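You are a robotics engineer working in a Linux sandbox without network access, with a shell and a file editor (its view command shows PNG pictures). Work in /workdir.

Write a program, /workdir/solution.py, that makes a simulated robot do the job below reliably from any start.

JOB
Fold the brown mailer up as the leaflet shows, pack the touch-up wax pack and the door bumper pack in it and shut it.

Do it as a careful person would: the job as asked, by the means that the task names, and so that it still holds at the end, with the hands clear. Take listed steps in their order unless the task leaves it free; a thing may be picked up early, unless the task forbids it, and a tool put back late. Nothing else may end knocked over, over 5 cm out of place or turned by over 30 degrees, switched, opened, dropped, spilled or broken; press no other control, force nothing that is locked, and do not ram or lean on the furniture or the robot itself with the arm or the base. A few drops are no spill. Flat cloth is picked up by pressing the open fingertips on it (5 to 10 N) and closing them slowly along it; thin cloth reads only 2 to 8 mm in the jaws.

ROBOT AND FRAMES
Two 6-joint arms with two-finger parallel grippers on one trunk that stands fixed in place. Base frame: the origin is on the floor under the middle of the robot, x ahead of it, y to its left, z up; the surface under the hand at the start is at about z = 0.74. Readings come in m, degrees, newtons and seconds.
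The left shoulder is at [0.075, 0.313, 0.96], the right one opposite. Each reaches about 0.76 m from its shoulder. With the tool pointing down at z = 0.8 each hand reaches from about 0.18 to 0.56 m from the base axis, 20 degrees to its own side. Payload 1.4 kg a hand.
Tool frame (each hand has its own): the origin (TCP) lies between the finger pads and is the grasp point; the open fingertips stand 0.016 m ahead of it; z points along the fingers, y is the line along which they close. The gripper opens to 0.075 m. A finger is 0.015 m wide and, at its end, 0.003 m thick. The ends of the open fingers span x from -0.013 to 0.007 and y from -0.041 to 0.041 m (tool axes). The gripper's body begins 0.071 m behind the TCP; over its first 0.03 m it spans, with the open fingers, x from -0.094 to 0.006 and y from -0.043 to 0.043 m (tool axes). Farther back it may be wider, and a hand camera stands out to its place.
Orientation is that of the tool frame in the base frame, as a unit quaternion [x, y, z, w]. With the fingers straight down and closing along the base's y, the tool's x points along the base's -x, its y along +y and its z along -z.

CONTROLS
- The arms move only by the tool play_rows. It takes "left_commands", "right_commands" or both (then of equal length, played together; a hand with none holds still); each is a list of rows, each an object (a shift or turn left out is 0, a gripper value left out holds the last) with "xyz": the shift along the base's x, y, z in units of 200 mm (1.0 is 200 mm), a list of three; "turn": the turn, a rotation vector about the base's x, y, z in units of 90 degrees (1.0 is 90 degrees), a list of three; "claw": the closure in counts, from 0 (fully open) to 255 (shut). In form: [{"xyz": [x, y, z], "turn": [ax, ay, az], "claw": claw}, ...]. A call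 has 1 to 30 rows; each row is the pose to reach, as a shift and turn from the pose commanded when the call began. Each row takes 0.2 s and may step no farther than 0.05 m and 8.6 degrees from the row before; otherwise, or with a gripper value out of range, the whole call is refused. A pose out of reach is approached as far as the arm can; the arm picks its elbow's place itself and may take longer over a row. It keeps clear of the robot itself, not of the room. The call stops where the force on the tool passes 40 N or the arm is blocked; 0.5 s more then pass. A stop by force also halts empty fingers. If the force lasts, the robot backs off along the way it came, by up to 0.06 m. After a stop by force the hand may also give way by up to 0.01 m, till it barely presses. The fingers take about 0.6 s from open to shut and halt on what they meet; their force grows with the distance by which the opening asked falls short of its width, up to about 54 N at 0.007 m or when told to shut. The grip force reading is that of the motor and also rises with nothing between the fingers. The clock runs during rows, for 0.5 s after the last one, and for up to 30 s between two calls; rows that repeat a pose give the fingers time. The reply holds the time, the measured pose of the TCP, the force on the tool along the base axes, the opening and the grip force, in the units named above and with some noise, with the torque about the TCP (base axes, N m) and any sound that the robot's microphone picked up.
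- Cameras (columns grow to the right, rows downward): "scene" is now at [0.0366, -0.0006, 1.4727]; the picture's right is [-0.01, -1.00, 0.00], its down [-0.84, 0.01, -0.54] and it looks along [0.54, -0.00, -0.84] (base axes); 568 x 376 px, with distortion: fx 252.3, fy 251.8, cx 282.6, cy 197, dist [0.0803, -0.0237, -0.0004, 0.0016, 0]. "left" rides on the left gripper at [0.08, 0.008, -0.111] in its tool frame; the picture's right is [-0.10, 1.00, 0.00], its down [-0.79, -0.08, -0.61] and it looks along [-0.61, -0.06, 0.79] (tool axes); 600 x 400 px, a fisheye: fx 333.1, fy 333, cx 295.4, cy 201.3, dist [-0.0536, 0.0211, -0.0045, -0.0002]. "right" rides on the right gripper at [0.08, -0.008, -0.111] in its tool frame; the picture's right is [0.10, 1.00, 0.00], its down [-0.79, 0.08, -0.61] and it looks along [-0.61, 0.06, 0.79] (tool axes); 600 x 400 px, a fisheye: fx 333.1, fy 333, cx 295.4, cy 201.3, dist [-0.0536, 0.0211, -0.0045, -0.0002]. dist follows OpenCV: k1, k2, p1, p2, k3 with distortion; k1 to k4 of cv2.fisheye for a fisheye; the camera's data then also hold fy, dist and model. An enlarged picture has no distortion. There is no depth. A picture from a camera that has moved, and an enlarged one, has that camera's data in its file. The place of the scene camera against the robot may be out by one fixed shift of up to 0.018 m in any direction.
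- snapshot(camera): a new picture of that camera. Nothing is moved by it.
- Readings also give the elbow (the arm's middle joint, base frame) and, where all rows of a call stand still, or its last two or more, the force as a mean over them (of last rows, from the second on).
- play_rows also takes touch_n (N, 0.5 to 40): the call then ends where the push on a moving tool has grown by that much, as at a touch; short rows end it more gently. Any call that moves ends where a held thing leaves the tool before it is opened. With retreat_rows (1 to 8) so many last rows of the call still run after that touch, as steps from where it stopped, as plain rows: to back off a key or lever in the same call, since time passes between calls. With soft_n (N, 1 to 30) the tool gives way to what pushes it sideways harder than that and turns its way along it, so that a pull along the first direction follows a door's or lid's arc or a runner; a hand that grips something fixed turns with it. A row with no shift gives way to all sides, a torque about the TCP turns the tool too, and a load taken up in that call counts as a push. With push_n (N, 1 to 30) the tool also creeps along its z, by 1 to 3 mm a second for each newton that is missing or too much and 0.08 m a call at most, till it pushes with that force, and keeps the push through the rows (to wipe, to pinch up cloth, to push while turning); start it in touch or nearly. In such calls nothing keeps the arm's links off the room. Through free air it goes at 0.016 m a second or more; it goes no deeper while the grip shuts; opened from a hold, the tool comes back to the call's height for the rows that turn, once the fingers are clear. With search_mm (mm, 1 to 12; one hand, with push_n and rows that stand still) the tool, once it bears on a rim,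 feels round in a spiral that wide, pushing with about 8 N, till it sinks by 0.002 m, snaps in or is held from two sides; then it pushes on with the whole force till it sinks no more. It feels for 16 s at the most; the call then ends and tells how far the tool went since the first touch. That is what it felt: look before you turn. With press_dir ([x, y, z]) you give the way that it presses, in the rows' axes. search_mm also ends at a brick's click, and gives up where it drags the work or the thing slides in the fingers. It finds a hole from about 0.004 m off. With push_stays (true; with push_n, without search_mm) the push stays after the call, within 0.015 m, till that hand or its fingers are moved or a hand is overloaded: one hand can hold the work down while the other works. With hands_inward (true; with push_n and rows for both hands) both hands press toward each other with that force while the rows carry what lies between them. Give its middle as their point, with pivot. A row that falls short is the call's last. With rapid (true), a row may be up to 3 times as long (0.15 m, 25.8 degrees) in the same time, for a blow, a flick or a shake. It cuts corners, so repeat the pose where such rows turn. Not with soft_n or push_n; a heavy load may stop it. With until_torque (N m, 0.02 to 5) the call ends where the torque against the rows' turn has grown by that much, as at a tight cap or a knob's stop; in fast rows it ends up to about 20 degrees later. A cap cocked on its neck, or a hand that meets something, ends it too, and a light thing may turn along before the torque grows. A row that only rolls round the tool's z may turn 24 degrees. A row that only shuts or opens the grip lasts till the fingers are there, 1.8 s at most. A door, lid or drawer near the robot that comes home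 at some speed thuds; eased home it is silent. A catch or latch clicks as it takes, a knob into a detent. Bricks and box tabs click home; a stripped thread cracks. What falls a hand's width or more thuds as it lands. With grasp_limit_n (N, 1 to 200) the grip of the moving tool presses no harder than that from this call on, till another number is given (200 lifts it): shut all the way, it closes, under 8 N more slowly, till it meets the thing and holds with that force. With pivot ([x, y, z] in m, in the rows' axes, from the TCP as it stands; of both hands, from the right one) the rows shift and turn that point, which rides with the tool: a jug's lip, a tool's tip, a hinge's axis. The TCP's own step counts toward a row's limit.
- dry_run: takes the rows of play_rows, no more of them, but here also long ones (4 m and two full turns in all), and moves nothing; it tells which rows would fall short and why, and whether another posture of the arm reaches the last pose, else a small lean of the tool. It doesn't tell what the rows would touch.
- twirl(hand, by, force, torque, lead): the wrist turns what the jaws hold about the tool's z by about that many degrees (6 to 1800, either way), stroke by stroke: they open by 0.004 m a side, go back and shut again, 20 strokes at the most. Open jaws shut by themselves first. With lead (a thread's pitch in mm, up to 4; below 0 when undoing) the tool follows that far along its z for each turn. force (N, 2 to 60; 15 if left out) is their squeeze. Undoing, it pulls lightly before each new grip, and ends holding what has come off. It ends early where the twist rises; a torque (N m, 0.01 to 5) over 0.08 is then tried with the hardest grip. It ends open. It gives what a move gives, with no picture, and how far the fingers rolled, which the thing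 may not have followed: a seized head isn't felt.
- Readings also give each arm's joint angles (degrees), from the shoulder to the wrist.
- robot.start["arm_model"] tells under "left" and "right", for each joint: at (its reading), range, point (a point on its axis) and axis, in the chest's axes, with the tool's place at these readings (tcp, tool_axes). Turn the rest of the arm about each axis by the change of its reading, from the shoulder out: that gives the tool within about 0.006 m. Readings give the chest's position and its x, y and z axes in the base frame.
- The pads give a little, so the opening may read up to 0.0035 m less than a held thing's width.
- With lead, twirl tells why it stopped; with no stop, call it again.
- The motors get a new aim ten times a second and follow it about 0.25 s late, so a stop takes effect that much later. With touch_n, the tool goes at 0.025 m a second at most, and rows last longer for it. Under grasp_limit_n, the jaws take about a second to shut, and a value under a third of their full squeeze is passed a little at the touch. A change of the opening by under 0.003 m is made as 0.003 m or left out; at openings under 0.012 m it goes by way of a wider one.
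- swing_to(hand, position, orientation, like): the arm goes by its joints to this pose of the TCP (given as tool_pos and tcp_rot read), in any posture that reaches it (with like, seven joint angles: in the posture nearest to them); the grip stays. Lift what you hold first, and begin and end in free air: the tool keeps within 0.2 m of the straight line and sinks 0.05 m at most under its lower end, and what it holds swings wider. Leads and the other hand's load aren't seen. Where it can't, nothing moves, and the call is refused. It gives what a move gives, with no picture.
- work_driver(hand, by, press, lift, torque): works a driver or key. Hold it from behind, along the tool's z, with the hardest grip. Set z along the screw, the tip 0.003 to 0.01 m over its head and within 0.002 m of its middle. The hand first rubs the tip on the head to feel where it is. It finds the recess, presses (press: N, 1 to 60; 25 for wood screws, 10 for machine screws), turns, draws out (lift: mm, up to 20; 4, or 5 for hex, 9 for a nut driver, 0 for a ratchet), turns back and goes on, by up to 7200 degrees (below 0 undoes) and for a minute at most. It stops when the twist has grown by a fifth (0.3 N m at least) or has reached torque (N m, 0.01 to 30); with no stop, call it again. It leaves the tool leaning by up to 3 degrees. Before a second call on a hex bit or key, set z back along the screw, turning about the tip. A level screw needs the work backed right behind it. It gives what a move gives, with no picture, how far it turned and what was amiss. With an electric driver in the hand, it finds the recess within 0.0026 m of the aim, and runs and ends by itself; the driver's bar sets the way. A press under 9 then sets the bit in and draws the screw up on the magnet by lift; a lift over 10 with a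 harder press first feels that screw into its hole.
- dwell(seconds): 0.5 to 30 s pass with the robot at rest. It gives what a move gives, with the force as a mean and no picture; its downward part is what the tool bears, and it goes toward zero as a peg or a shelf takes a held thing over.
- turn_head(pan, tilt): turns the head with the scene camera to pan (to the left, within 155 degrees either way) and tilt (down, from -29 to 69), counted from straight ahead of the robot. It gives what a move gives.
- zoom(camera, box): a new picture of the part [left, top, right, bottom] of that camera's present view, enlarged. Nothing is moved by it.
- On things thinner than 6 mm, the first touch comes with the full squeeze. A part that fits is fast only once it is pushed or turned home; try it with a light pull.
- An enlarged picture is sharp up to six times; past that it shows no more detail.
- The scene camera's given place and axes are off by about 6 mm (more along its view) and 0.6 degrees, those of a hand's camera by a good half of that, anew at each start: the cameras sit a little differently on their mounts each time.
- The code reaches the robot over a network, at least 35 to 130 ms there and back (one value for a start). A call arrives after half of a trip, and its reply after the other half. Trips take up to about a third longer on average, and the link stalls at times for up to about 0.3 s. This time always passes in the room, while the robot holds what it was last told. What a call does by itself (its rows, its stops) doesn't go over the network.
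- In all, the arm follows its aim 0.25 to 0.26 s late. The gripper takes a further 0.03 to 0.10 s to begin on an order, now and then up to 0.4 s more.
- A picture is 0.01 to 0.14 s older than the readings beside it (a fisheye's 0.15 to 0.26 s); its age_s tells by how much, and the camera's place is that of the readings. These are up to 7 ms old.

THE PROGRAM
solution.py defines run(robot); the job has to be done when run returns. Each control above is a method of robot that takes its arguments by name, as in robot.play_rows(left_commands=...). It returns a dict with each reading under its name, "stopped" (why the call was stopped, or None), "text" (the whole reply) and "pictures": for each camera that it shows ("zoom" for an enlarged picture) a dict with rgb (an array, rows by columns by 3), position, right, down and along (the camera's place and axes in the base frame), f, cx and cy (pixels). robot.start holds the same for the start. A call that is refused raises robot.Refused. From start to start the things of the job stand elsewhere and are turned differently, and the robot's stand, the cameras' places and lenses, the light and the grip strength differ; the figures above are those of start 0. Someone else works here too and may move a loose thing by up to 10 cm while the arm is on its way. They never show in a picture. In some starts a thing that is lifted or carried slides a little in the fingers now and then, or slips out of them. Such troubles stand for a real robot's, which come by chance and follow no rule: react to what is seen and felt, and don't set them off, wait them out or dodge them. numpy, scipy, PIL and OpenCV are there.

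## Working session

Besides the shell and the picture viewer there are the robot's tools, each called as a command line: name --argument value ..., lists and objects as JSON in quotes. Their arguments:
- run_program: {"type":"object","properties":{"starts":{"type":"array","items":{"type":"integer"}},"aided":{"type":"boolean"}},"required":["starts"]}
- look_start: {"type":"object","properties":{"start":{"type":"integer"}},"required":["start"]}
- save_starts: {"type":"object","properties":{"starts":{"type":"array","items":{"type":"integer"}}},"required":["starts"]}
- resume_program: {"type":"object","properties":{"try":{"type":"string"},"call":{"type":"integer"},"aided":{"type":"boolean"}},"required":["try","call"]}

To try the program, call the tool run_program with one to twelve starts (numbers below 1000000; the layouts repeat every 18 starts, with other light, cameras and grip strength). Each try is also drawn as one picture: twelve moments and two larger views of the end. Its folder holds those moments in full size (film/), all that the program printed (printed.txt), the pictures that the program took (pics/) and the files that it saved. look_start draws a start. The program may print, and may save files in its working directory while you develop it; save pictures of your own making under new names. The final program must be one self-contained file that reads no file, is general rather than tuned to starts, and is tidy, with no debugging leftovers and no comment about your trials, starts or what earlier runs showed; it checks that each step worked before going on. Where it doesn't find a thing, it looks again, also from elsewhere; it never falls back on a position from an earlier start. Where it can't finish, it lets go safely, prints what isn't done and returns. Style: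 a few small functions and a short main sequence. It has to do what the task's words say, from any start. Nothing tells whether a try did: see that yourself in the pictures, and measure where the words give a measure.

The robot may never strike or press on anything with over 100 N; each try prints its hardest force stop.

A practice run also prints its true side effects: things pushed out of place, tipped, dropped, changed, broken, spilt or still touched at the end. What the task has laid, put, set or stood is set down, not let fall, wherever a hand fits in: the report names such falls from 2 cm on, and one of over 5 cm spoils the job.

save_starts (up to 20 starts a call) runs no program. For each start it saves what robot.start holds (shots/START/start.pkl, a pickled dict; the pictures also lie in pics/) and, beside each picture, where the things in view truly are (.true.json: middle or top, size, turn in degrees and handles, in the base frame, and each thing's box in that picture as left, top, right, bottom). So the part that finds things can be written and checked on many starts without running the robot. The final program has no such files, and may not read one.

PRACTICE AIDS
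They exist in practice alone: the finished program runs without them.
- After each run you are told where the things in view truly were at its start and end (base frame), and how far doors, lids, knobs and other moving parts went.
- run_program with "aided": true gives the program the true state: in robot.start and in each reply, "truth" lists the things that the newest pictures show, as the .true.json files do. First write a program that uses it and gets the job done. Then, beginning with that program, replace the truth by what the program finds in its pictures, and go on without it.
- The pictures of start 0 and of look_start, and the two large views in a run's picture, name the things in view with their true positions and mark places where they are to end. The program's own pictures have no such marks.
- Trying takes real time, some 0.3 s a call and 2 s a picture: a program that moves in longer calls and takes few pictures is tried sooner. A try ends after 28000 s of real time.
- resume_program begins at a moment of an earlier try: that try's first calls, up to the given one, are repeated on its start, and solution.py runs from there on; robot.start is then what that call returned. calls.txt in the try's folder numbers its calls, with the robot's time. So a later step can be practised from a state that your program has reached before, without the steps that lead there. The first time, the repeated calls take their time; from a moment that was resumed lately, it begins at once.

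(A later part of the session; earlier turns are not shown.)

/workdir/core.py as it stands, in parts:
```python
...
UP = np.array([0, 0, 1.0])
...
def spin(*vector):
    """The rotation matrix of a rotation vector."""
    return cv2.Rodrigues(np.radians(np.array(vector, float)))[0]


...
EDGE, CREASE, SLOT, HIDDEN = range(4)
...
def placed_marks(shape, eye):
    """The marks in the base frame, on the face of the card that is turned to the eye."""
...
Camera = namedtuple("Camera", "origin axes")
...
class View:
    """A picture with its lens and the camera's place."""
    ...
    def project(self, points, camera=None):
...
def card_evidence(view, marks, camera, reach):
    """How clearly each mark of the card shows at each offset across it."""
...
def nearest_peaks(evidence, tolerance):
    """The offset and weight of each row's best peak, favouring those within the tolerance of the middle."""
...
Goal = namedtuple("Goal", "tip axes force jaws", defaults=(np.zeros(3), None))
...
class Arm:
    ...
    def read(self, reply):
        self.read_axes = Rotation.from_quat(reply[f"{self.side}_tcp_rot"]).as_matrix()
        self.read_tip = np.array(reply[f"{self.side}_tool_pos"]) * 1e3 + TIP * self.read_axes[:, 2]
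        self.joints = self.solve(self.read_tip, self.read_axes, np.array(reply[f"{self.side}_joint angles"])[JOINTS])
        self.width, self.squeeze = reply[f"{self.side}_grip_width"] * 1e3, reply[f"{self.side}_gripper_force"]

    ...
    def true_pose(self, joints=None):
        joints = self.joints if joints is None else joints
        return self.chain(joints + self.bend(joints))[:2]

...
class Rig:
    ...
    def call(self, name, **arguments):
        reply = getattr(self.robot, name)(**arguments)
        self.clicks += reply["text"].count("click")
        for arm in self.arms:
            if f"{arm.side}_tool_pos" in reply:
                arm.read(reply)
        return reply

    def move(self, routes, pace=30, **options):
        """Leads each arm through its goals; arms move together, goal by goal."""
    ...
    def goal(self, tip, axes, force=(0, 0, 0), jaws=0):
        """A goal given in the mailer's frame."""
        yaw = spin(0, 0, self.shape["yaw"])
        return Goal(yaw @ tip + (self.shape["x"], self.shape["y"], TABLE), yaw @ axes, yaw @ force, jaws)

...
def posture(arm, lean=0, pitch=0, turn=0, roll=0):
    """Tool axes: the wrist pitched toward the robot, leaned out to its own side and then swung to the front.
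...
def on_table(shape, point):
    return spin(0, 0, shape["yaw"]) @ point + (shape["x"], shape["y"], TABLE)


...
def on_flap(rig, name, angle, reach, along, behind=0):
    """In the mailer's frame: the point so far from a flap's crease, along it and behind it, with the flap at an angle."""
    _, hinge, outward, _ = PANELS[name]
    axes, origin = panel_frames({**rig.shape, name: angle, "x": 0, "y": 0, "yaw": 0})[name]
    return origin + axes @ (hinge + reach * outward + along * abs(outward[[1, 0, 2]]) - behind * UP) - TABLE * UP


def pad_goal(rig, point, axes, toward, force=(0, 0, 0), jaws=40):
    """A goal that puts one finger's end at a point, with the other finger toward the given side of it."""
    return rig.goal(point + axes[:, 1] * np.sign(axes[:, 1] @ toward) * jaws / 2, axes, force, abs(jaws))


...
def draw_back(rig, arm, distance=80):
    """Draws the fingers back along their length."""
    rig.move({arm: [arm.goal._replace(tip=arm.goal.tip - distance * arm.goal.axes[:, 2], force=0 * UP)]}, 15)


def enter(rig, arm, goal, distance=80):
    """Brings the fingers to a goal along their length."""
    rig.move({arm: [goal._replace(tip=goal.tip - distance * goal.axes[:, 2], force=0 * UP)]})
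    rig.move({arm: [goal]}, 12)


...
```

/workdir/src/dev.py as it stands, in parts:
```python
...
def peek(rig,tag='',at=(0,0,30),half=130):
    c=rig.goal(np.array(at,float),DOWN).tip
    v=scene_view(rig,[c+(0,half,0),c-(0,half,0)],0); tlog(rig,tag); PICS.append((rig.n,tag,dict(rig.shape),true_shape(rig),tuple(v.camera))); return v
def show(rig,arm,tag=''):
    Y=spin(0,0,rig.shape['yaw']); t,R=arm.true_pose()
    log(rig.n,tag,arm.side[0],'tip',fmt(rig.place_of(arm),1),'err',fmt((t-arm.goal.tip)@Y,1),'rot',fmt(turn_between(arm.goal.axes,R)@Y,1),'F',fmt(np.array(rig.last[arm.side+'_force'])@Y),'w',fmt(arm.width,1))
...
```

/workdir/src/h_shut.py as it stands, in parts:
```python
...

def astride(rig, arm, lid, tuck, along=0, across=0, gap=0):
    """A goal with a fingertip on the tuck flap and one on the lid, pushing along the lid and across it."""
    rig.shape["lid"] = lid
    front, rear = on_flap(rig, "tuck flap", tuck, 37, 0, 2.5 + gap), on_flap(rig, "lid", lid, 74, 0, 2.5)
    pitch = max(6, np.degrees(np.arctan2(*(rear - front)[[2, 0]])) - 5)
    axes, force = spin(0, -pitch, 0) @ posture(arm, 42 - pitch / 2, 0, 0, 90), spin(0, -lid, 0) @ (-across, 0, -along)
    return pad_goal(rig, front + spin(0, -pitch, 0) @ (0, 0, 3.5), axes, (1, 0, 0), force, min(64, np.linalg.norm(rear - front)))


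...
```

View /workdir/tmp/a.png

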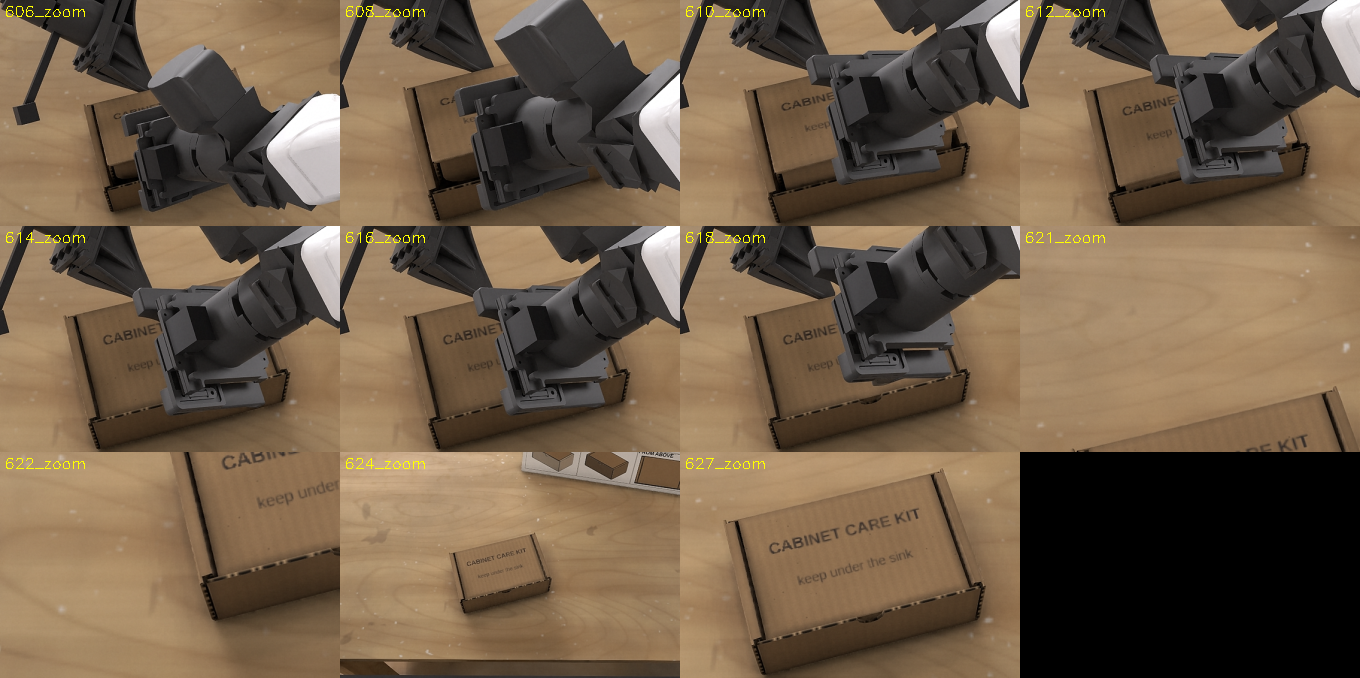

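```bash
cd /workdir
python3 - <<'E'
s=open('src/h_shut.py').read()
i=s.index('def astride')
s=s[:i]+'''def corner_goal(rig, point, toward, pitch, jaws, lid, along, across):
    """A goal that puts one open finger of the right hand at a point and pushes along the lid and across it."""
    axes = spin(0, -pitch, 0) @ posture(rig.right, 42 - pitch / 2, 0, 0, 90)
    force = spin(0, -lid, 0) @ (-across, 0, -along)
    return pad_goal(rig, point + spin(0, -pitch, 0) @ (0, 0, 3.5), axes, (toward, 0, 0), force, jaws)


def astride(rig, lid, tuck, along=0, across=0, gap=0):
    """A goal with one fingertip on the tuck flap and the other on the lid."""
    rig.shape["lid"] = lid
    front, rear = on_flap(rig, "tuck flap", tuck, 37, 0, 2.5 + gap), on_flap(rig, "lid", lid, 74, 0, 2.5)
    pitch = max(6, np.degrees(np.arctan2(*(rear - front)[[2, 0]])) - 5)
    return corner_goal(rig, front, 1, pitch, min(64, np.linalg.norm(rear - front)), lid, along, across)


def on_lid(rig, lid, pitch, jaws, along, across):
    return corner_goal(rig, on_flap(rig, "lid", lid, 74, 0, 2.5), -1, pitch, jaws, lid, along, across)


def shut_lid(rig):
    """Takes the corner of lid and tuck flap between the fingers and steers it in, while the other hand backs the box."""
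    def steer(goals, lead):
        rig.move({right: [goal._replace(tip=goal.tip + lead) for goal in goals],
                  left: [backing._replace(force=-0.5 * goal.force * (1, 1, 0)) for goal in goals]}, 12)
        show(rig, right, 'steer'); peek(rig, '', (0, 0, 90), 190)
        return np.clip(lead + 0.7 * (goals[-1].tip - right.true_pose()[0]), -15, 15)
    left, right = rig.arms
    lid, rest = rig.shape["lid"], rig.shape["tuck flap"]
    backing = rig.goal((63, 2, 46), posture(left, 58, 0, -26, 10))
    rig.move({left: [backing._replace(tip=backing.tip + (-20, 150, 90))]})
    rig.move({left: [backing._replace(tip=backing.tip + (9, 0, 0)), backing]}, 12)
    enter(rig, right, astride(rig, lid, rest, gap=6), 50)
    stages = (max(lid, 20), rest + 3, 0.5, 0.4), (38, rest + 10, 1.2, 0.5), (46, rest + 22, 2.4, 0.2), (48, 92, 4.6, -0.2)
    lead = steer([astride(rig, *stage) for stage in stages], np.zeros(3))
    for stage in (50, 105, 5, 0.4), (53, 111, 5, 1), (59, 112, 5, 1.2), (65, 111, 5, 1.4), (71, 109, 4.5, 1.6):
        lead = steer([astride(rig, *stage)], lead)
    for stage in (74, 28, 48, 3, 2.4), (77, 14, 54, 0, 3), (84, 10, 56, 0, 3), (92, 10, 56, 0, 7):
        lead = 0.6 * lead
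        steer([on_lid(rig, *stage)], lead)
    rig.call("dwell", seconds=10)
    rig.move({right: [Goal(right.true_pose()[0] + rise * UP, right.goal.axes) for rise in (3, 60)]}, 8)
    draw_back(rig, left)
'''
open('src/h_shut.py','w').write(s)
E
cat src/b_sight.py src/d_calib.py
```

```text
# ---------------------------------------------------------------- pictures

Camera = namedtuple("Camera", "origin axes")


def shifted(camera, change, pivot):
    """The camera shifted by change[:3] and turned by change[3:] about the pivot."""
    turn = spin(*change[3:])
    return Camera(pivot + turn @ (camera.origin - pivot) + change[:3], turn @ camera.axes)


class View:
    """A picture with its lens and the camera's place."""

    def __init__(self, picture):
        self.picture = picture
        self.camera = Camera(np.array(picture["position"]) * 1e3,
                             np.array([picture["right"], picture["down"], picture["along"]]).T)
        self.colours = cv2.GaussianBlur(np.log(picture["rgb"].astype(np.float32) + 8), (0, 0), 0.7)
        self.masks = None

    def project(self, points, camera=None):
        camera, lens = camera or self.camera, self.picture
        x, y, z = np.moveaxis((points - camera.origin) @ camera.axes, -1, 0)
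        k = lens.get("dist", np.zeros(5))
        if lens.get("model") == "fisheye":
            radius = np.hypot(x, y) + 1e-9
            angle = np.minimum(np.arctan2(radius, z), 1.4)
            gain = angle * np.polyval([k[3], k[2], k[1], k[0], 1], angle ** 2) / radius
            x, y = x * gain, y * gain
        else:
            x, y = x / z, y / z
            square = x * x + y * y
            gain = np.polyval([k[4], k[1], k[0], 1], square) + 2 * (k[2] * y + k[3] * x)
            x, y = x * gain + k[3] * square, y * gain + k[2] * square
        return np.stack([lens["f"] * x + lens["cx"], lens.get("fy", lens["f"]) * y + lens["cy"]], -1)

    def sample(self, pixels, image=None):
        image = self.colours if image is None else image
        grid = pixels.reshape(-1, pixels.shape[-2], 2).astype(np.float32)
        values = cv2.remap(image, grid, None, cv2.INTER_LINEAR, borderMode=cv2.BORDER_REPLICATE)
        return values.reshape(pixels.shape[:-1] + image.shape[2:])

    def shows(self, pixels, margin=3):
        return ((pixels > margin) & (pixels < np.array(self.colours.shape[1::-1]) - 1 - margin)).all(-1)

    def mask_strangers(self, card_pixels):
        """Marks what is not brown: near something dark and grey (an arm), and grey at all."""
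        soft = cv2.blur(self.colours, (3, 3))
        warmth, light = soft[..., 0] - soft[..., 2], soft[..., 1]
        card_warmth, card_light = self.sample(card_pixels[None], np.dstack([warmth, light]))[0].T
        brown = np.percentile(card_warmth, 70)
        grey = cv2.morphologyEx(np.uint8(warmth < 0.45 * brown), cv2.MORPH_OPEN, np.ones((9, 9)))
        dark = cv2.dilate(grey & (light < np.median(card_light[card_warmth >= brown])), np.ones((7, 7)))
        self.masks = np.dstack([dark, grey]).astype(np.float32)


def cross_sections(view, marks, camera, reach):
    """For each mark: its pixel, its normal there, px per mm along that, and a strip of pixels across it."""
    points, halves, normals, _ = marks
    middle, start, end, beside = view.project(np.array([points, points - halves, points + halves, points + normals]), camera)
    along = 0.42 * (end - start)
    across = unit(along)[:, ::-1] * (1, -1)
    scale = (across * (beside - middle)).sum(1)
    across *= np.where(scale < 0, -1, 1)[:, None]
    strips = (middle[:, None, None] + along[:, None, None] * np.linspace(-1, 1, 10)[:, None, None]
              + across[:, None, None] * np.arange(-reach, reach + 1)[:, None])
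    return middle, across, abs(scale), strips


def card_evidence(view, marks, camera, reach):
    """How clearly each mark of the card shows at each offset across it."""
    middle, across, scale, strips = cross_sections(view, marks, camera, reach + 10)
    if view.masks is None:
        view.mask_strangers(middle[view.shows(middle)])
    colours = view.sample(strips).mean(1)
    dark, grey = np.moveaxis(view.sample(strips, view.masks).mean(1), -1, 0)
    slope = gaussian_filter1d(colours, 0.8, axis=1, order=1)
    strength = np.hypot(slope.mean(-1), 1.5 * (slope[..., 0] - slope[..., 2])) / 0.04 * np.roll(grey < 0.3, 4, 1)
    slot = marks.kinds == SLOT
    width = np.clip(np.where(slot, 2.4, 1.7) * scale, 1, 5)
    for size in 1, 1.4, 2, 2.8, 4, 5.6:
        lines = (marks.kinds != EDGE) & (abs(np.log(width / size)) <= 0.18)
        valley = gaussian_filter1d(colours[lines].mean(-1), size, axis=1, order=2, truncate=5) * size ** 2
        strength[lines] = np.maximum(valley, 0) / np.where(slot[lines], 0.3, 0.025)[:, None] * (grey[lines] < 0.9)
    length = np.linalg.norm(strips[:, 0, 0] - strips[:, -1, 0], axis=1)
    weight = np.minimum(1, length / 12) * np.minimum(1, scale / 0.4) * np.array([0.6, 1, 3, 0])[marks.kinds]
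    evidence = strength ** 2 / (1 + strength ** 2) * weight[:, None] * view.shows(strips).all(1) * (dark < 0.05)
    return middle, across, evidence[:, 10:-10]


def finger_evidence(view, marks, camera, reach):
    """How clearly the picture brightens outward across each mark of a finger's outline."""
    middle, across, _, strips = cross_sections(view, marks, camera, reach)
    slope = gaussian_filter1d(np.exp(view.sample(strips)[..., 0]).mean(1), 0.8, axis=1, order=1).clip(0) / 10
    return middle, across, slope / np.sqrt(1 + slope ** 2)


def nearest_peaks(evidence, tolerance):
    """The offset and weight of each row's best peak, favouring those within the tolerance of the middle."""
    reach = evidence.shape[1] // 2
    before, here, after = evidence[:, :-2], evidence[:, 1:-1], evidence[:, 2:]
    offsets = np.arange(1 - reach, reach)
    weights = here * (here >= before) * (here > after) * np.exp(-0.5 * (offsets / tolerance) ** 2)
    exact = offsets + np.clip((after - before) / (2 * (2 * here - before - after) + 1e-6), -0.5, 0.5)
    best = np.arange(len(here)), weights.argmax(1)
    return exact[best], weights[best]


def sensitivity(view, model, values, middle, across):
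    """How far each mark moves across itself for a unit of each of the model's values."""
    moved = [model(values + step) for step in np.eye(len(values)) * 0.01]
    return np.array([((view.project(marks.points, camera) - middle) * across).sum(1) for marks, camera in moved]).T / 0.01


def search(view, model, values, spread, reach, evidence_of=card_evidence):
    """Roughly the values, within the spread, with which model(values) = (marks, camera) meets the picture."""
    middle, across, evidence = evidence_of(view, *model(values), reach)
    near = view.shows(middle, -40)
    slopes = sensitivity(view, model, values, middle, across)[near]
    evidence = (evidence - cv2.blur(evidence, (31, 1)))[near]
    random = np.random.default_rng(0)
    guesses = random.normal(size=(15000, len(values))) * spread
    for blur in 6, 5, 4, 3, 2.5, 2:
        offsets = np.clip(np.rint(guesses @ slopes.T).astype(int) + reach, 0, 2 * reach)
        scores = gaussian_filter1d(evidence, blur, axis=1)[np.arange(len(evidence)), offsets].sum(1)
        best = guesses[np.argsort(-scores)[:100]]
        guesses = np.vstack([best, np.repeat(best, 30, 0) + random.normal(size=(3000, len(values))) * spread * blur / 20])
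    return values + best[0]


Fit = namedtuple("Fit", "values information support")


def refine(view, model, values, spread, evidence_of=card_evidence, tolerances=(5, 4, 3, 2, 2, 2)):
    """The exact values near the given ones, and how well each mark then shows."""
    prior, start = np.diag(1 / np.asarray(spread, float) ** 2), values
    for tolerance in tolerances:
        middle, across, evidence = evidence_of(view, *model(values), int(2.5 * tolerance) + 1)
        offsets, weights = nearest_peaks(evidence, tolerance)
        slopes, step = sensitivity(view, model, values, middle, across), np.zeros(len(values))
        for _ in range(4):
            trust = weights / ((tolerance / 2) ** 2 + (offsets - slopes @ step) ** 2)
            information = slopes.T @ (slopes * trust[:, None]) + prior
            step = np.linalg.solve(information, slopes.T @ (trust * offsets) - prior @ (values - start))
        values = values + step
    return Fit(values, information, weights * np.exp(-offsets ** 2 / 2))


# ---------------------------------------------------------------- finding the mailer, and the hands against it

TABLE_CORNER, TABLE_CELL = np.array([60.0, -640.0]), 2.0
FINGER = np.array([(6.5, 23.5, -52), (6.5, 12, -25), (6.5, 5.7, -8), (6.5, 3.8, 6), (6, 2.3, 15), (6, -0.25, 15),
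                   (-5.3, -0.25, 15), (-12.4, -0.25, 8), (-26, -0.25, -11), (-38, -0.25, -31)])


def scene_view(rig, points, margin=25):
    """An enlarged picture around the points, with the scene camera's known error taken out."""
    pixels = rig.overview.project(np.array(points, float))
    middle, size = (pixels.max(0) + pixels.min(0)) / 2, np.ptp(pixels, axis=0) + margin
    whole = np.array(rig.overview.colours.shape[1::-1])
    size = whole * min(1, max(size / whole))
    corner = np.clip(middle - size / 2, 0, whole - size)
    view = View(rig.call("zoom", camera="scene", box=[*map(int, corner), *map(int, corner + size)])["pictures"]["zoom"])
    view.camera = rig.overview.camera
    return view


def top_view(view, height=0):
    """The picture laid out on a level over the table: rows along x, columns along y."""
    cells = np.moveaxis(np.mgrid[:380, :640], 0, -1) * TABLE_CELL + TABLE_CORNER
    pixels = view.project(np.dstack([cells, np.full(cells.shape[:2], TABLE + height)]))
    return view.sample(pixels), view.shows(pixels)


def band_pass(image):
    return cv2.GaussianBlur(image, (0, 0), 1.2) - cv2.GaussianBlur(image, (0, 0), 5)


def blank_guesses(view):
    """Shapes at which a drawing of the blank, darker than the table and creased, matches the picture."""
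    colours, shown = top_view(view)
    warmth = cv2.blur(colours[..., 0] - colours[..., 2], (3, 3))
    brown = cv2.erode(np.uint8(shown & (warmth > 0.55 * np.median(warmth[shown]))), np.ones((9, 9)))
    image = cv2.copyMakeBorder(np.tanh(band_pass(colours.mean(-1)) / 0.02) * brown, *[160] * 4, cv2.BORDER_CONSTANT)
    guesses = []
    for yaw in range(-180, 180, 3):
        drawing = np.zeros((321, 321), np.float32)
        for panel in PANELS.values():
            corners = np.int32(16 * (160 + panel.outline @ spin(0, 0, yaw)[1::-1, :2].T / TABLE_CELL))
            cv2.fillPoly(drawing, [corners], -1, shift=4)
            cv2.polylines(drawing, [corners], True, -2, shift=4)
        _, score, _, cell = cv2.minMaxLoc(cv2.matchTemplate(image, band_pass(drawing), cv2.TM_CCORR))
        guesses.append((score, *TABLE_CORNER + TABLE_CELL * np.array(cell[::-1]), yaw))
    return [dict(x=x, y=y, yaw=yaw) for _, x, y, yaw in sorted(guesses, reverse=True)]


def shape_model(view, shape, names):
    def model(values):
        return placed_marks({**shape, **dict(zip(names, values))}, view.camera.origin), view.camera
    return model, np.array([shape.get(name, 0) for name in names], float)


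def fit_pose(view, shape, spread=(6, 6, 2)):
    """The shape with its place on the table fitted to the picture, and the share of its marks that show."""
    names = "x", "y", "yaw"
    model, values = shape_model(view, shape, names)
    fit = refine(view, model, search(view, model, values, np.array(spread), 50), spread)
    return {**shape, **dict(zip(names, fit.values))}, fit.support.mean()


def finger_marks():
    """The outline of the open fingers as the hand's camera sees it, in tool axes from the fingertips."""
    rows = []
    for sign in 1, -1:
        outline = (FINGER + (0, OPEN / 2, -TIP)) * (1, sign, 1)
        for a, b in zip(outline, outline[1:]):
            rows += [(a + part * (b - a), (b - a) / 7, sign * unit(np.cross(a - (80, 0, -127), b - a)), EDGE)
                     for part in (0.2, 0.5, 0.8)]
    return Marks(*map(np.array, zip(*rows)))


def find_mount(arm, views):
    """Where a hand's camera truly sits, in tool axes from the fingertips, by the fingers in its pictures."""
    mean = View({**views[-1].picture, "rgb": np.mean([view.picture["rgb"] for view in views], 0)})
    told = Camera((mean.camera.origin - arm.read_tip) @ arm.read_axes, arm.read_axes.T @ mean.camera.axes)
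    marks, spread = finger_marks(), np.repeat([3.5, 0.35], 3)

    def model(change):
        return marks, shifted(told, change, told.origin)
    rough = search(mean, model, np.zeros(6), spread, 40, finger_evidence)
    return model(refine(mean, model, rough, spread, finger_evidence, (3, 2, 2, 1.5)).values)[1]


def sighting(rig, arm, joints, view, mount, wide):
    """What a hand's picture tells: its pose error, how sure that is, and how the unknowns would explain it."""
    tip, axes, pivots, shafts = arm.chain(joints + arm.bend(joints))
    camera = Camera(tip + axes @ mount.origin, axes @ mount.axes)
    marks = placed_marks(rig.shape, camera.origin)

    def model(change):
        return marks, shifted(camera, change, tip)
    change = np.zeros(6)
    for spread, reach in [((9, 3.2), 80), ((3, 1.2), 30)] if wide else []:
        change = search(view, model, change, np.repeat(spread, 3), reach)
    fit = refine(view, model, change, np.repeat([8, 4], 3), tolerances=(4, 3, 2, 2))
    sureness = np.linalg.inv(2 * np.linalg.inv(fit.information) + np.diag(np.repeat([0.4, 0.08], 3) ** 2))
    slopes, first = np.zeros((6, 21)), 3 + 9 * rig.arms.index(arm)
    slopes[:2, :2] = -np.eye(2)
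    slopes[:, 2] = [*np.radians([tip[1] - rig.shape["y"], rig.shape["x"] - tip[0]]), 0, 0, 0, -1]
    slopes[:, first:first + 6] = np.hstack([np.radians(np.cross(shafts, tip - pivots)), shafts]).T
    slopes[3:, first + 6:first + 9] = axes
    return fit.values, sureness, slopes


def fit_hands(rig, shots, mounts):
    """Fits the mailer's place, the joints' offsets and the cameras' tilts to the pictures; the share that agree."""
    prior = np.diag(1 / np.array([12, 12, 1] + 2 * [1, 2.5, 2.5, 2.5, 2, 2, 0.3, 0.3, 0.3]) ** 2)
    total = np.zeros(21)
    for wide in True, False, False:
        errors, sureness, slopes = map(np.array, zip(*(sighting(rig, *shot, mounts[shot[0]], wide) for shot in shots)))
        trust = np.ones(len(shots))
        for scale in 400, 200, 100, 50, 30, 30, 30:
            weighted = np.einsum("n,nij,nik->njk", trust, slopes, sureness)
            step = np.linalg.solve(prior + (weighted @ slopes).sum(0), np.einsum("njk,nk", weighted, errors) - prior @ total)
            misses = errors - slopes @ step
            trust = 1 / (1 + (np.einsum("ni,nij,nj->n", misses, sureness, misses) / scale) ** 2)
        total += step
        rig.shape.update({name: rig.shape[name] + change for name, change in zip(("x", "y", "yaw"), step)})
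        for arm, change in zip(rig.arms, step[3:].reshape(2, 9)):
            arm.offsets = arm.offsets + change[:6]
            mounts[arm] = shifted(mounts[arm], np.r_[0, 0, 0, change[6:]], np.zeros(3))
    return trust


def park(rig, *arms):
    rig.move({arm: [Goal(np.array([270, arm.sign * 420, 950.0]), DOWN)] for arm in arms or rig.arms})


def take_shots(rig, arm):
    """Pictures of the blank from the postures in which the hand will work."""
    shots = []
    for x, y, height, lean, pitch, turn in ((380, 150, 110, 10, 0, 0), (430, 170, 80, 45, 0, 0), (340, 200, 90, 40, 0, 20),
                                            (340, 90, 80, 20, 0, 30), (330, 20, 100, 0, 10, 30), (410, 0, 80, 25, 0, 0),
                                            (440, 80, 120, 45, 15, 10), (370, 110, 75, 0, 20, -10),
                                            (400, 130, 90, 0, 40, -90), (310, 50, 80, -15, 25, -90)):
        tip = np.array([x, arm.sign * y, TABLE + height])
        rig.move({arm: [Goal(tip, posture(arm, lean, pitch, turn), jaws=OPEN)]})
        shots.append((arm, arm.joints, View(rig.call("snapshot", camera=arm.side)["pictures"][arm.side])))
    return shots, find_mount(arm, [view for _, _, view in shots])


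def find_blank(rig):
    rig.overview = View(rig.call("snapshot", camera="scene")["pictures"]["scene"])
    guesses = blank_guesses(scene_view(rig, [(x, y, TABLE) for x in (150, 740) for y in (-330, 330)], 0))
    view = scene_view(rig, placed_marks(guesses[0], rig.overview.camera.origin).points)
    rig.shape, support = fit_pose(view, guesses[0])
    return view, support


def calibrate(rig):
    park(rig)
    rig.call("turn_head", pan=0, tilt=62)
    view, support = find_blank(rig)
    shots, mounts = [], {}
    for arm in rig.arms:
        more, mounts[arm] = take_shots(rig, arm)
        shots += more
        park(rig, arm)
    trust = fit_hands(rig, shots, mounts)
    marks, pivot = placed_marks(rig.shape, view.camera.origin), np.array([rig.shape["x"], rig.shape["y"], TABLE])

    def model(change):
        return marks, shifted(view.camera, change, pivot)
    spread = np.repeat([15, 0.8], 3)
    fit = refine(view, model, search(view, model, np.zeros(6), spread, 60), spread)
    rig.overview.camera = model(fit.values)[1]
    for arm in rig.arms:
        arm.goal, arm.mount = Goal(*arm.true_pose(arm.aim)), mounts[arm]
    return support, trust, fit, shots, mounts
```

```bash
cd /workdir; cat src/f_fold.py; ls runs/*/sv_*.pkl | wc -l; ls runs/*/sv_*.pkl | sed 's/runs.//;s/_start//;s/.pkl//;s/.sv_/:/' | tr '\n' ' '
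```

```text
# ---------------------------------------------------------------- folding the box

def lift_lid(rig):
    """Takes the flat lid by its right wing and lifts it till the back wall stays ajar."""
    left, right, wing = *rig.arms, "right lid wing"

    def grip(angle, jaws=0, force=0):
        rig.shape["back wall"] = angle
        axes = spin(0, -angle, 0) @ posture(right, 38, 15 - 0.55 * angle)
        return rig.goal(on_flap(rig, wing, 52, 24, 172), axes, force * np.array([-sin(angle), 0, cos(angle)]), jaws)
    hold(rig, left, (175, 55), posture(left, 10, 15), (0, -2, -17))
    pry(rig, right, wing, 53.4, 190, posture(right, 10, 20), 7, 23)
    arc = [push_goal(rig, wing, angle, reach, along, CARD / 2, posture(right, lean, 18), 2.5, 40)
           for angle, reach, along, lean in ((5, 45, 190, 10), (20, 45, 190, 10), (35, 42, 188, 14), (50, 36, 182, 24))]
    rig.move({right: [*arc, grip(0, 12), *[grip(0)] * 4]}, 6, grasp_limit_n=15); show(rig, right, 'pinch'); peek(rig, 'pinch', (90, -60, 50), 170)
    let_go(rig, left)
    hold(rig, left, (-35, 62), posture(left, 38, roll=90), -13 * UP)
    rig.move({right: [grip(angle, 0, 2) for angle in range(12, 97, 12)]}, 8)
    rig.call("dwell", seconds=5); show(rig, right, 'lifted'); peek(rig, 'lifted', (90, -60, 50), 170)
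    rig.move({right: [grip(80), grip(65), grip(58), grip(58, 30)]}, 8, grasp_limit_n=200)
    draw_back(rig, right)
    let_go(rig, left)


def bend_back_wall(rig):
    """Gets behind the lid and pushes the back wall over."""
    left, right, ajar = *rig.arms, rig.shape["back wall"]

    def behind(angle, gap, lean, v=-52, force=1):
        return push_goal(rig, "back wall", angle, 102, v, gap, posture(right, lean, 4), force)
    hold_side_flap(rig, left, -15)
    beside = behind(ajar, 55, 55, -175, 0)
    rig.move({right: [beside._replace(tip=beside.tip + (0, -20, 60)), beside]})
    rig.move({right: [behind(ajar, 55, 55, force=0)]}, 15); show(rig, right, 'under'); peek(rig, 'under', (90, -60, 50), 170)
    route = [behind(*stage) for stage in ((52, 28, 55), (70, 15, 55), (90, 7, 52), (110, 4, 45), (125, 3, 40), (135, 3, 35), (144, 3, 30))
             if stage[0] > ajar]
    overbend(rig, right, route, 1, 3)
    rig.move({right: [behind(70, 20, 55, force=0)]}, 10)
    draw_back(rig, right)
    let_go(rig, left)


def crack_front_wall(rig):
    """Holds the front wall flat and tips the rest up by the left wing, till the crease between them stays ajar."""
    left, right, wing = *rig.arms, "left lid wing"
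    crease, back = on_flap(rig, "front wall", 0, 0, 0), rig.shape["back wall"]

    def grip(tilt, jaws=0, force=0):
        rig.shape["back wall"] = back - 0.36 * tilt
        tipped, arm = spin(0, -tilt, 0), on_flap(rig, wing, 0, 26, 182) - crease
        axes = tipped @ spin(0, 90 - rig.shape["back wall"], 0) @ posture(left, 48, roll=90)
        return rig.goal(crease + tipped @ arm, axes, force * tipped @ unit(np.cross(arm, (0, 1, 0))), jaws)
    hold(rig, right, (-90, -25), posture(right, 44, 0, 30, 115), -15 * UP)
    enter(rig, left, grip(0, 55))
    rig.move({left: [grip(0)] * 5}, grasp_limit_n=15); show(rig, left, 'pinch'); peek(rig, 'pinch', (0, 0, 80), 220)
    rig.move({left: [grip(tilt, 0, 1.5) for tilt in range(10, 51, 10)]}, 8)
    rig.call("dwell", seconds=6); show(rig, left, 'tipped'); peek(rig, 'tipped', (0, 0, 80), 220)
    rig.move({left: [grip(38), grip(27)]}, 8)
    let_go(rig, right)
    draw_back(rig, right, 60); peek(rig, 'free', (0, 0, 80), 220)
    rig.move({left: [grip(15), grip(0), grip(0, 40)]}, 8, grasp_limit_n=200)
    draw_back(rig, left)


def bend_front_wall(rig):
    left, right, ajar = *rig.arms, rig.shape["front wall"]

    def behind(angle, force=1):
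        return rim_goal(rig, "front wall", angle, 62.4, 20, posture(right, -33 + angle / 12, 37, -90), force)
    hold(rig, left, (22, 64), posture(left, 45, 0, 3, 92), -22 * UP)
    under = behind(ajar - 4, 0)
    rig.move({right: [under._replace(tip=under.tip + (-12, 0, 80))]})
    rig.move({right: [under._replace(tip=under.tip + (-12, 0, 0)), under]}, 10)
    overbend(rig, right, [behind(angle) for angle in range(35, 146, 11) if angle > ajar], 2, 8)
    draw_back(rig, right)
    let_go(rig, left)


def fold_ears(rig, arm):
    """Folds the ears on an arm's side in, while the other arm holds the side flap across from them."""
    hold_side_flap(rig, rig.other(arm), -8)
    for end, along, axes in ("back", 72, posture(arm, 52, 0, 25, 130)), ("front", -71, posture(arm, 47, roll=90)):
        ear = f"{arm.side} {end} ear"
        if rig.shape.get(ear, 0) < 76:
            route = [push_goal(rig, ear, angle, 42, along, 4, axes, 1)
                     for angle in np.r_[np.linspace(rig.shape.get(ear, 0) - 20, 70, 5), 90, 110, 130, 146]]
            enter(rig, arm, route[0]._replace(force=0 * UP), 60)
            overbend(rig, arm, route[1:], 0.5, 3)
            draw_back(rig, arm)
    let_go(rig, rig.other(arm))


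def side_panels(arm):
    return [f"{arm.side} {part}" for part in ("outer wall", "wall top", "inner wall")]


def raise_side(rig, arm):
    """Pries the end of a side flap up and lifts it till the outer wall stays half up."""
    outer, top, inner = side_panels(arm)

    def rim(raised, curled, lean):
        rig.shape.update({outer: raised, top: curled / 2})
        return rim_goal(rig, inner, curled / 2, 60.6, 0, posture(arm, lean, 10), 1)
    (hold_floor if arm is rig.right else hold_wall)(rig, rig.other(arm))
    pry(rig, arm, top, 67.4, 0, posture(arm, 10, 10), 5, 38); peek(rig, 'pried', (0, arm.sign * 120, 30), 170)
    overbend(rig, arm, [rim(*stage) for stage in ((3, 22, 20), (15, 28, 30), (30, 33, 30), (45, 37, 30), (60, 40, 30), (75, 42, 30))], 1, 4)
    draw_back(rig, arm)
    let_go(rig, rig.other(arm))


def press_ears(rig, arm):
    """Presses both ears on an arm's side down by their top edges, which stands the front and back walls upright."""
    def on_ears(rise, force, **walls):
        rig.shape.update(walls)
        ears = [(f"{arm.side} {end} ear", along) for end, along in (("front", -108.5), ("back", 108.5))]
        front, back = (on_flap(rig, ear, rig.shape[ear], 40, along) for ear, along in ears)
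        slant = np.degrees(np.arctan2(back[1] - front[1], back[0] - front[0]))
        tip = (front + back) / 2 + (0, -8 * arm.sign, rise)
        return rig.goal(tip, spin(0, 0, np.clip(slant, -5, 5)) @ posture(arm, 25, 0, 0, -90), -force * UP, back[0] - front[0] - 3)
    rig.move({arm: [on_ears(70, 0)]})
    rig.move({arm: [on_ears(12, 0), on_ears(0, 3)]}, 8)
    rig.move({arm: [on_ears(0, 12, **{"front wall": 90, "back wall": 90})]}, 4)


def click_tabs(rig, arm, squeeze):
    """Pinches the double wall lightly and slides down it, which drags the tabs into their slots."""
    jaws = arm.goal.jaws
    for _ in range(3):
        show(rig, arm, 'pinch %.1f g%.1f' % (jaws, arm.squeeze))
        if abs(arm.squeeze - squeeze) > 2:
            jaws += (arm.squeeze - squeeze) / 9
            rig.move({arm: [arm.goal._replace(jaws=jaws)] * 4})
    for press in range(10, 23, 2):
        if not rig.clicks and rig.place_of(arm)[2] > 10:
            rig.move({arm: [wall_grip(rig, arm, rig.place_of(arm)[2], press, None)] * 3}, 8); show(rig, arm, 'slide %d' % press)


def roll_side(rig, arm):
    """Rolls the inner wall over with one finger while the other backs the outer wall."""
    outer, top, inner = side_panels(arm)
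    holder, raised, curled = rig.other(arm), rig.shape[outer], rig.shape.get(top, 0) + rig.shape.get(inner, 0)

    def behind(raised, curled, lean, jaws=60, reach=41, gap=3.5, force=1):
        rig.shape.update({outer: raised, top: curled / 2})
        return push_goal(rig, inner, curled / 2, reach, 0, gap, posture(arm, lean, 33), force, -jaws)
    (hold_floor if arm is rig.right else hold_wall)(rig, holder)
    enter(rig, arm, behind(raised, curled, 35, gap=18, force=0), 60)
    stages = (55, 35, 35), (70, 45, 32), (82, 56, 29), (88, 70, 26), (89, 86, 23)
    push_along(rig, arm, [behind(*stage) for stage in stages if stage[0] > raised], 1.5, 6); peek(rig, 'level', (0, arm.sign * 40, 60), 150)
    if arm is rig.right:
        let_go(rig, holder)
        press_ears(rig, holder); peek(rig, 'ears', (0, arm.sign * 40, 60), 150)
    route = [behind(90, curled, lean, jaws, 38, 2, 3) for curled, lean, jaws in ((100, 20, 52), (120, 10, 46), (140, 0, 37))]
    rig.move({arm: [goal._replace(force=goal.force * UP) for goal in route]}, 4, grasp_limit_n=200)
    rig.clicks = 0
    for squeeze in 11, 11, 9, 13:
        rig.move({arm: [behind(90, 156, -11, 32, 36, 2, 0)]}, 4); show(rig, arm, 'leaning g%.0f' % arm.squeeze); peek(rig, '', (0, arm.sign * 40, 60), 150)
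        rig.move({arm: [behind(90, 170, -6, 17, 35, 2, 0), *[wall_grip(rig, arm, 32, 0, 7.5)] * 4]}, 2); show(rig, arm, 'upright g%.0f' % arm.squeeze); peek(rig, '', (0, arm.sign * 40, 60), 150)
        if arm.width < 11.5:
            click_tabs(rig, arm, squeeze); peek(rig, '', (0, arm.sign * 40, 60), 150)
        let_go(rig, arm, lift=10)
        if rig.clicks:
            break
    draw_back(rig, arm, 100)
    let_go(rig, holder)
53
03411:058_s1 03411:067_s2 03411:094_lid 03511:110_back 03611:076_s3 03611:105_lid 03611:123_back 03611:132_s4 03611:155_front 04011:152_crack 04011:168_front 04111:152_crack 04111:168_front 04411:161_s5 04611:186_front 04611:220_rears 04711:222_rears 04711:258_lears 04811:286_rside 04911:184_back 04911:211_front 05111:329_rroll 05711:322_rroll 05711:351_lside 05711:421_lroll 05811:391_lroll 05911:410_wax 05911:431_bump 06011:454_lwing 06111:455_lwing 06111:479_rwing 06111:493_tuck 06211:493_tuck 06211:521_shut 06311:455_tuck 06411:441_carry 06411:465_tuck 06411:489_lwing 06511:467_tuck 06611:467_tuck 06711:465_lwing 06711:489_rwing 06911:503_tuck 07011:513_carry 07111:544_shut 07211:540_flat 07311:565_up 07411:566_up 07511:567_up 07611:571_up 07711:537_tucked 07711:549_shut 07811:547_shut 
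```

```bash
cd /workdir; cat > sv.py <<'E'
import glob,pickle,numpy as np,cv2,os
SHORT={'front wall':'F','back wall':'B','left front ear':'lfe','right front ear':'rfe','left back ear':'lbe','right back ear':'rbe','left outer wall':'lo','left wall top':'lt','left inner wall':'li','right outer wall':'ro','right wall top':'rt','right inner wall':'ri','lid':'L','left lid wing':'lw','right lid wing':'rw','tuck flap':'T'}
def load(k): return pickle.load(open(glob.glob('runs/%s_*/sv_%s_*.pkl'%tuple(k.split(':')))[0],'rb'))
def sheet(ims,cols,w,fn='tmp/a.png'):
    h=int(w*ims[0].shape[0]/ims[0].shape[1]); ims=[cv2.resize(i,(w,h),interpolation=cv2.INTER_AREA) for i in ims]
    ims+=[0*ims[0]]*(-len(ims)%cols); cv2.imwrite(fn,np.vstack([np.hstack(ims[i:i+cols]) for i in range(0,len(ims),cols)])[...,::-1])
def fs(s): return '%.1f %.1f %.1f '%(s['x'],s['y'],s['yaw'])+' '.join('%s=%.0f'%(v,s[k]) for k,v in SHORT.items() if abs(s.get(k,0))>=1)
E
python3 - <<'E'
from sv import *
ks='036:076 036:105 036:123 041:152 046:186 047:222 047:258 048:286 057:322 057:351 058:391 067:465'.split()
ims=[]
for k in ks:
    d=load(k); print(k,d['picture']['rgb'].shape,round(d['picture']['f']),fs(d['shape'])); ims.append(d['picture']['rgb'])
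sheet(ims,3,500)
E
```

```text
036:076 (377, 568, 3) 693 343.9 -0.3 -1.0 
036:105 (377, 568, 3) 692 344.9 -1.3 1.0 B=37
036:123 (377, 568, 3) 674 343.9 -2.3 0.0 B=37 lfe=1 rw=32
041:152 (377, 568, 3) 693 384.0 0.4 1.0 F=27 B=78 lfe=1 rw=32
046:186 (377, 568, 3) 693 413.9 -1.7 1.0 F=83 B=77 lfe=-1 rfe=-1 rw=32
047:222 (377, 568, 3) 693 415.9 -1.7 3.0 F=77 B=76 lfe=-1 rfe=90 rw=32
047:258 (377, 568, 3) 680 416.9 -1.8 2.0 F=77 B=76 lfe=89 rfe=90 rw=32
048:286 (377, 568, 3) 684 414.0 1.3 2.0 F=77 B=73 lfe=78 rfe=90 ro=46 rt=6 ri=4 rw=32
057:322 (377, 568, 3) 684 414.0 1.3 2.0 F=88 B=90 lfe=78 rfe=90 lbe=84 ro=90 rt=79 ri=101 rw=31
057:351 (377, 568, 3) 684 417.0 1.2 3.0 F=88 B=87 lfe=89 rfe=90 lbe=84 lo=46 lt=10 li=1 ro=90 rt=78 ri=101 rw=28
058:391 (377, 568, 3) 680 422.0 1.0 5.0 F=89 B=88 lfe=90 rfe=90 lbe=84 lo=90 lt=80 li=100 ro=90 rt=77 ri=102 rw=26
067:465 (377, 568, 3) 688 389.9 -1.8 2.0 F=89 B=89 lfe=90 rfe=90 lbe=84 lo=90 lt=80 li=100 ro=90 rt=77 ri=103 lw=91 rw=25
```

View /workdir/tmp/a.png

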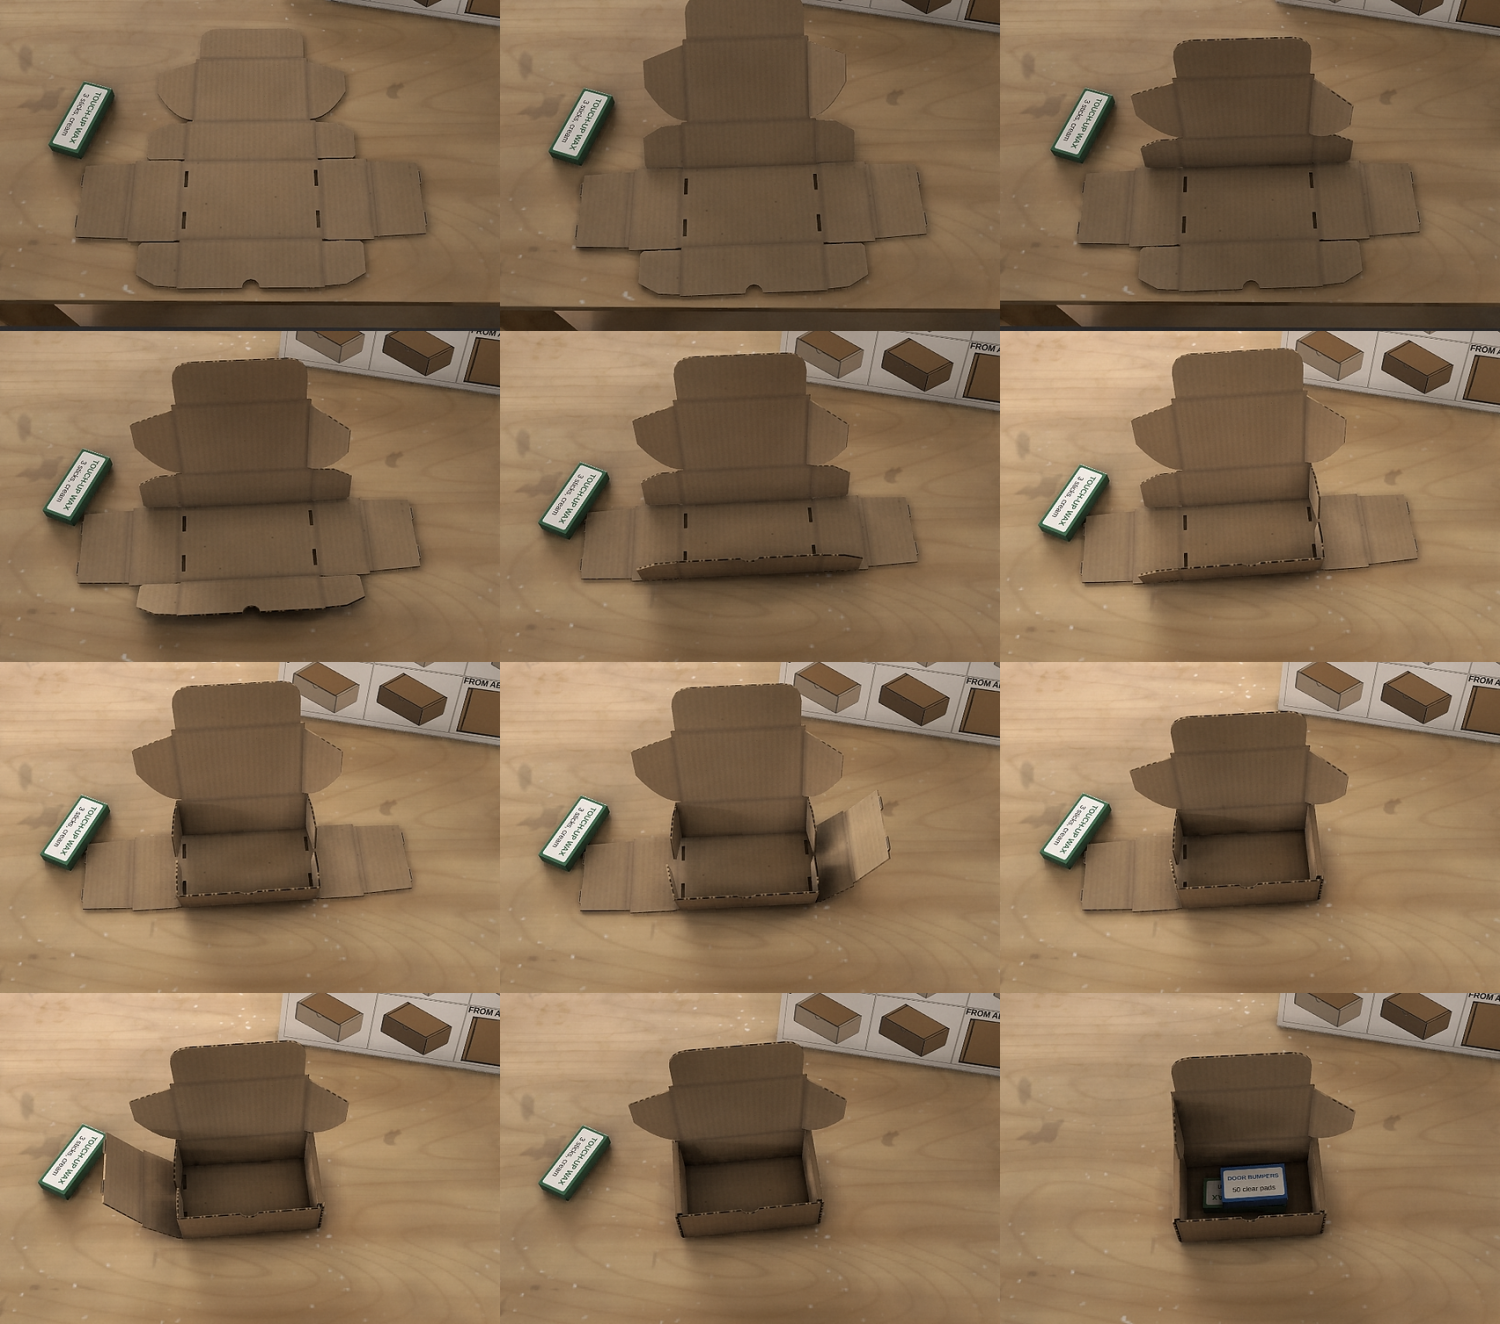

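```bash
cd /workdir; python3 - <<'E'
from sv import *
from core import *
import time
ks='041:152 047:258 057:351 067:465 069:503 077:549 078:547 072:540'.split()
ims=[]
for k in ks:
    d=load(k); v=View(d['picture']); v.camera=Camera(*d['camera']); s=d['shape']
    if k[:3]=='078': s.update({'lid':91,'tuck flap':88,'back wall':91})
    print(k,fs(s))
    t=time.time(); m=placed_marks(s,v.camera.origin); t1=time.time(); mid,ac,ev=card_evidence(v,m,v.camera,8); t2=time.time(); mid,ac,ev=card_evidence(v,m,v.camera,8); print(len(mid),t1-t,time.time()-t2)
    o,w=nearest_peaks(ev,2.5)
    c=np.int32(v.project(on_table(s,(0,0,70)))); Z=3
    im=cv2.resize(d['picture']['rgb'],None,fx=Z,fy=Z,interpolation=cv2.INTER_CUBIC)
    for p,h,kd,ww in zip(m.points,m.halves,m.kinds,w):
        if kd!=HIDDEN:
            a,b=np.int32((v.project(np.array([p-.5*h,p+.5*h]))+.5)*Z); cv2.line(im,tuple(a),tuple(b),(0,255,0) if ww>.3 else (255,0,0),1)
    ims.append(cv2.getRectSubPix(im,(840,750),(float(c[0]*Z),float(c[1]*Z))))
sheet(ims,4,460)
E
```

```text
041:152 384.0 0.4 1.0 F=27 B=78 lfe=1 rw=32
233 0.0018589496612548828 0.006484508514404297
047:258 416.9 -1.8 2.0 F=77 B=76 lfe=89 rfe=90 rw=32
233 0.0021936893463134766 0.006212472915649414
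057:351 417.0 1.2 3.0 F=88 B=87 lfe=89 rfe=90 lbe=84 lo=46 lt=10 li=1 ro=90 rt=78 ri=101 rw=28
233 0.002276182174682617 0.004959821701049805
067:465 389.9 -1.8 2.0 F=89 B=89 lfe=90 rfe=90 lbe=84 lo=90 lt=80 li=100 ro=90 rt=77 ri=103 lw=91 rw=25
233 0.001554727554321289 0.0048754215240478516
069:503 390.9 -0.9 3.0 F=89 B=90 lfe=90 rfe=90 lbe=84 lo=90 lt=80 li=100 ro=90 rt=76 ri=103 lw=91 rw=88
233 0.0016102790832519531 0.0049288272857666016
077:549 412.7 21.4 14.0 F=91 B=90 lfe=90 rfe=90 lbe=84 lo=90 lt=80 li=100 ro=90 rt=76 ri=103 L=54 lw=91 rw=88 T=56
233 0.0015766620635986328 0.005049467086791992
078:547 386.2 7.3 14.0 F=89 B=91 lfe=90 rfe=90 lbe=84 lo=90 lt=80 li=100 ro=90 rt=76 ri=103 L=91 lw=91 rw=89 T=88
233 0.0015497207641601562 0.005015850067138672
072:540 360.9 -2.8 11.0 F=89 B=90 lfe=90 rfe=90 lbe=84 lo=90 lt=80 li=100 ro=90 rt=76 ri=103 L=69 lw=91 rw=88 T=104
233 0.0015766620635986328 0.005106449127197266
```

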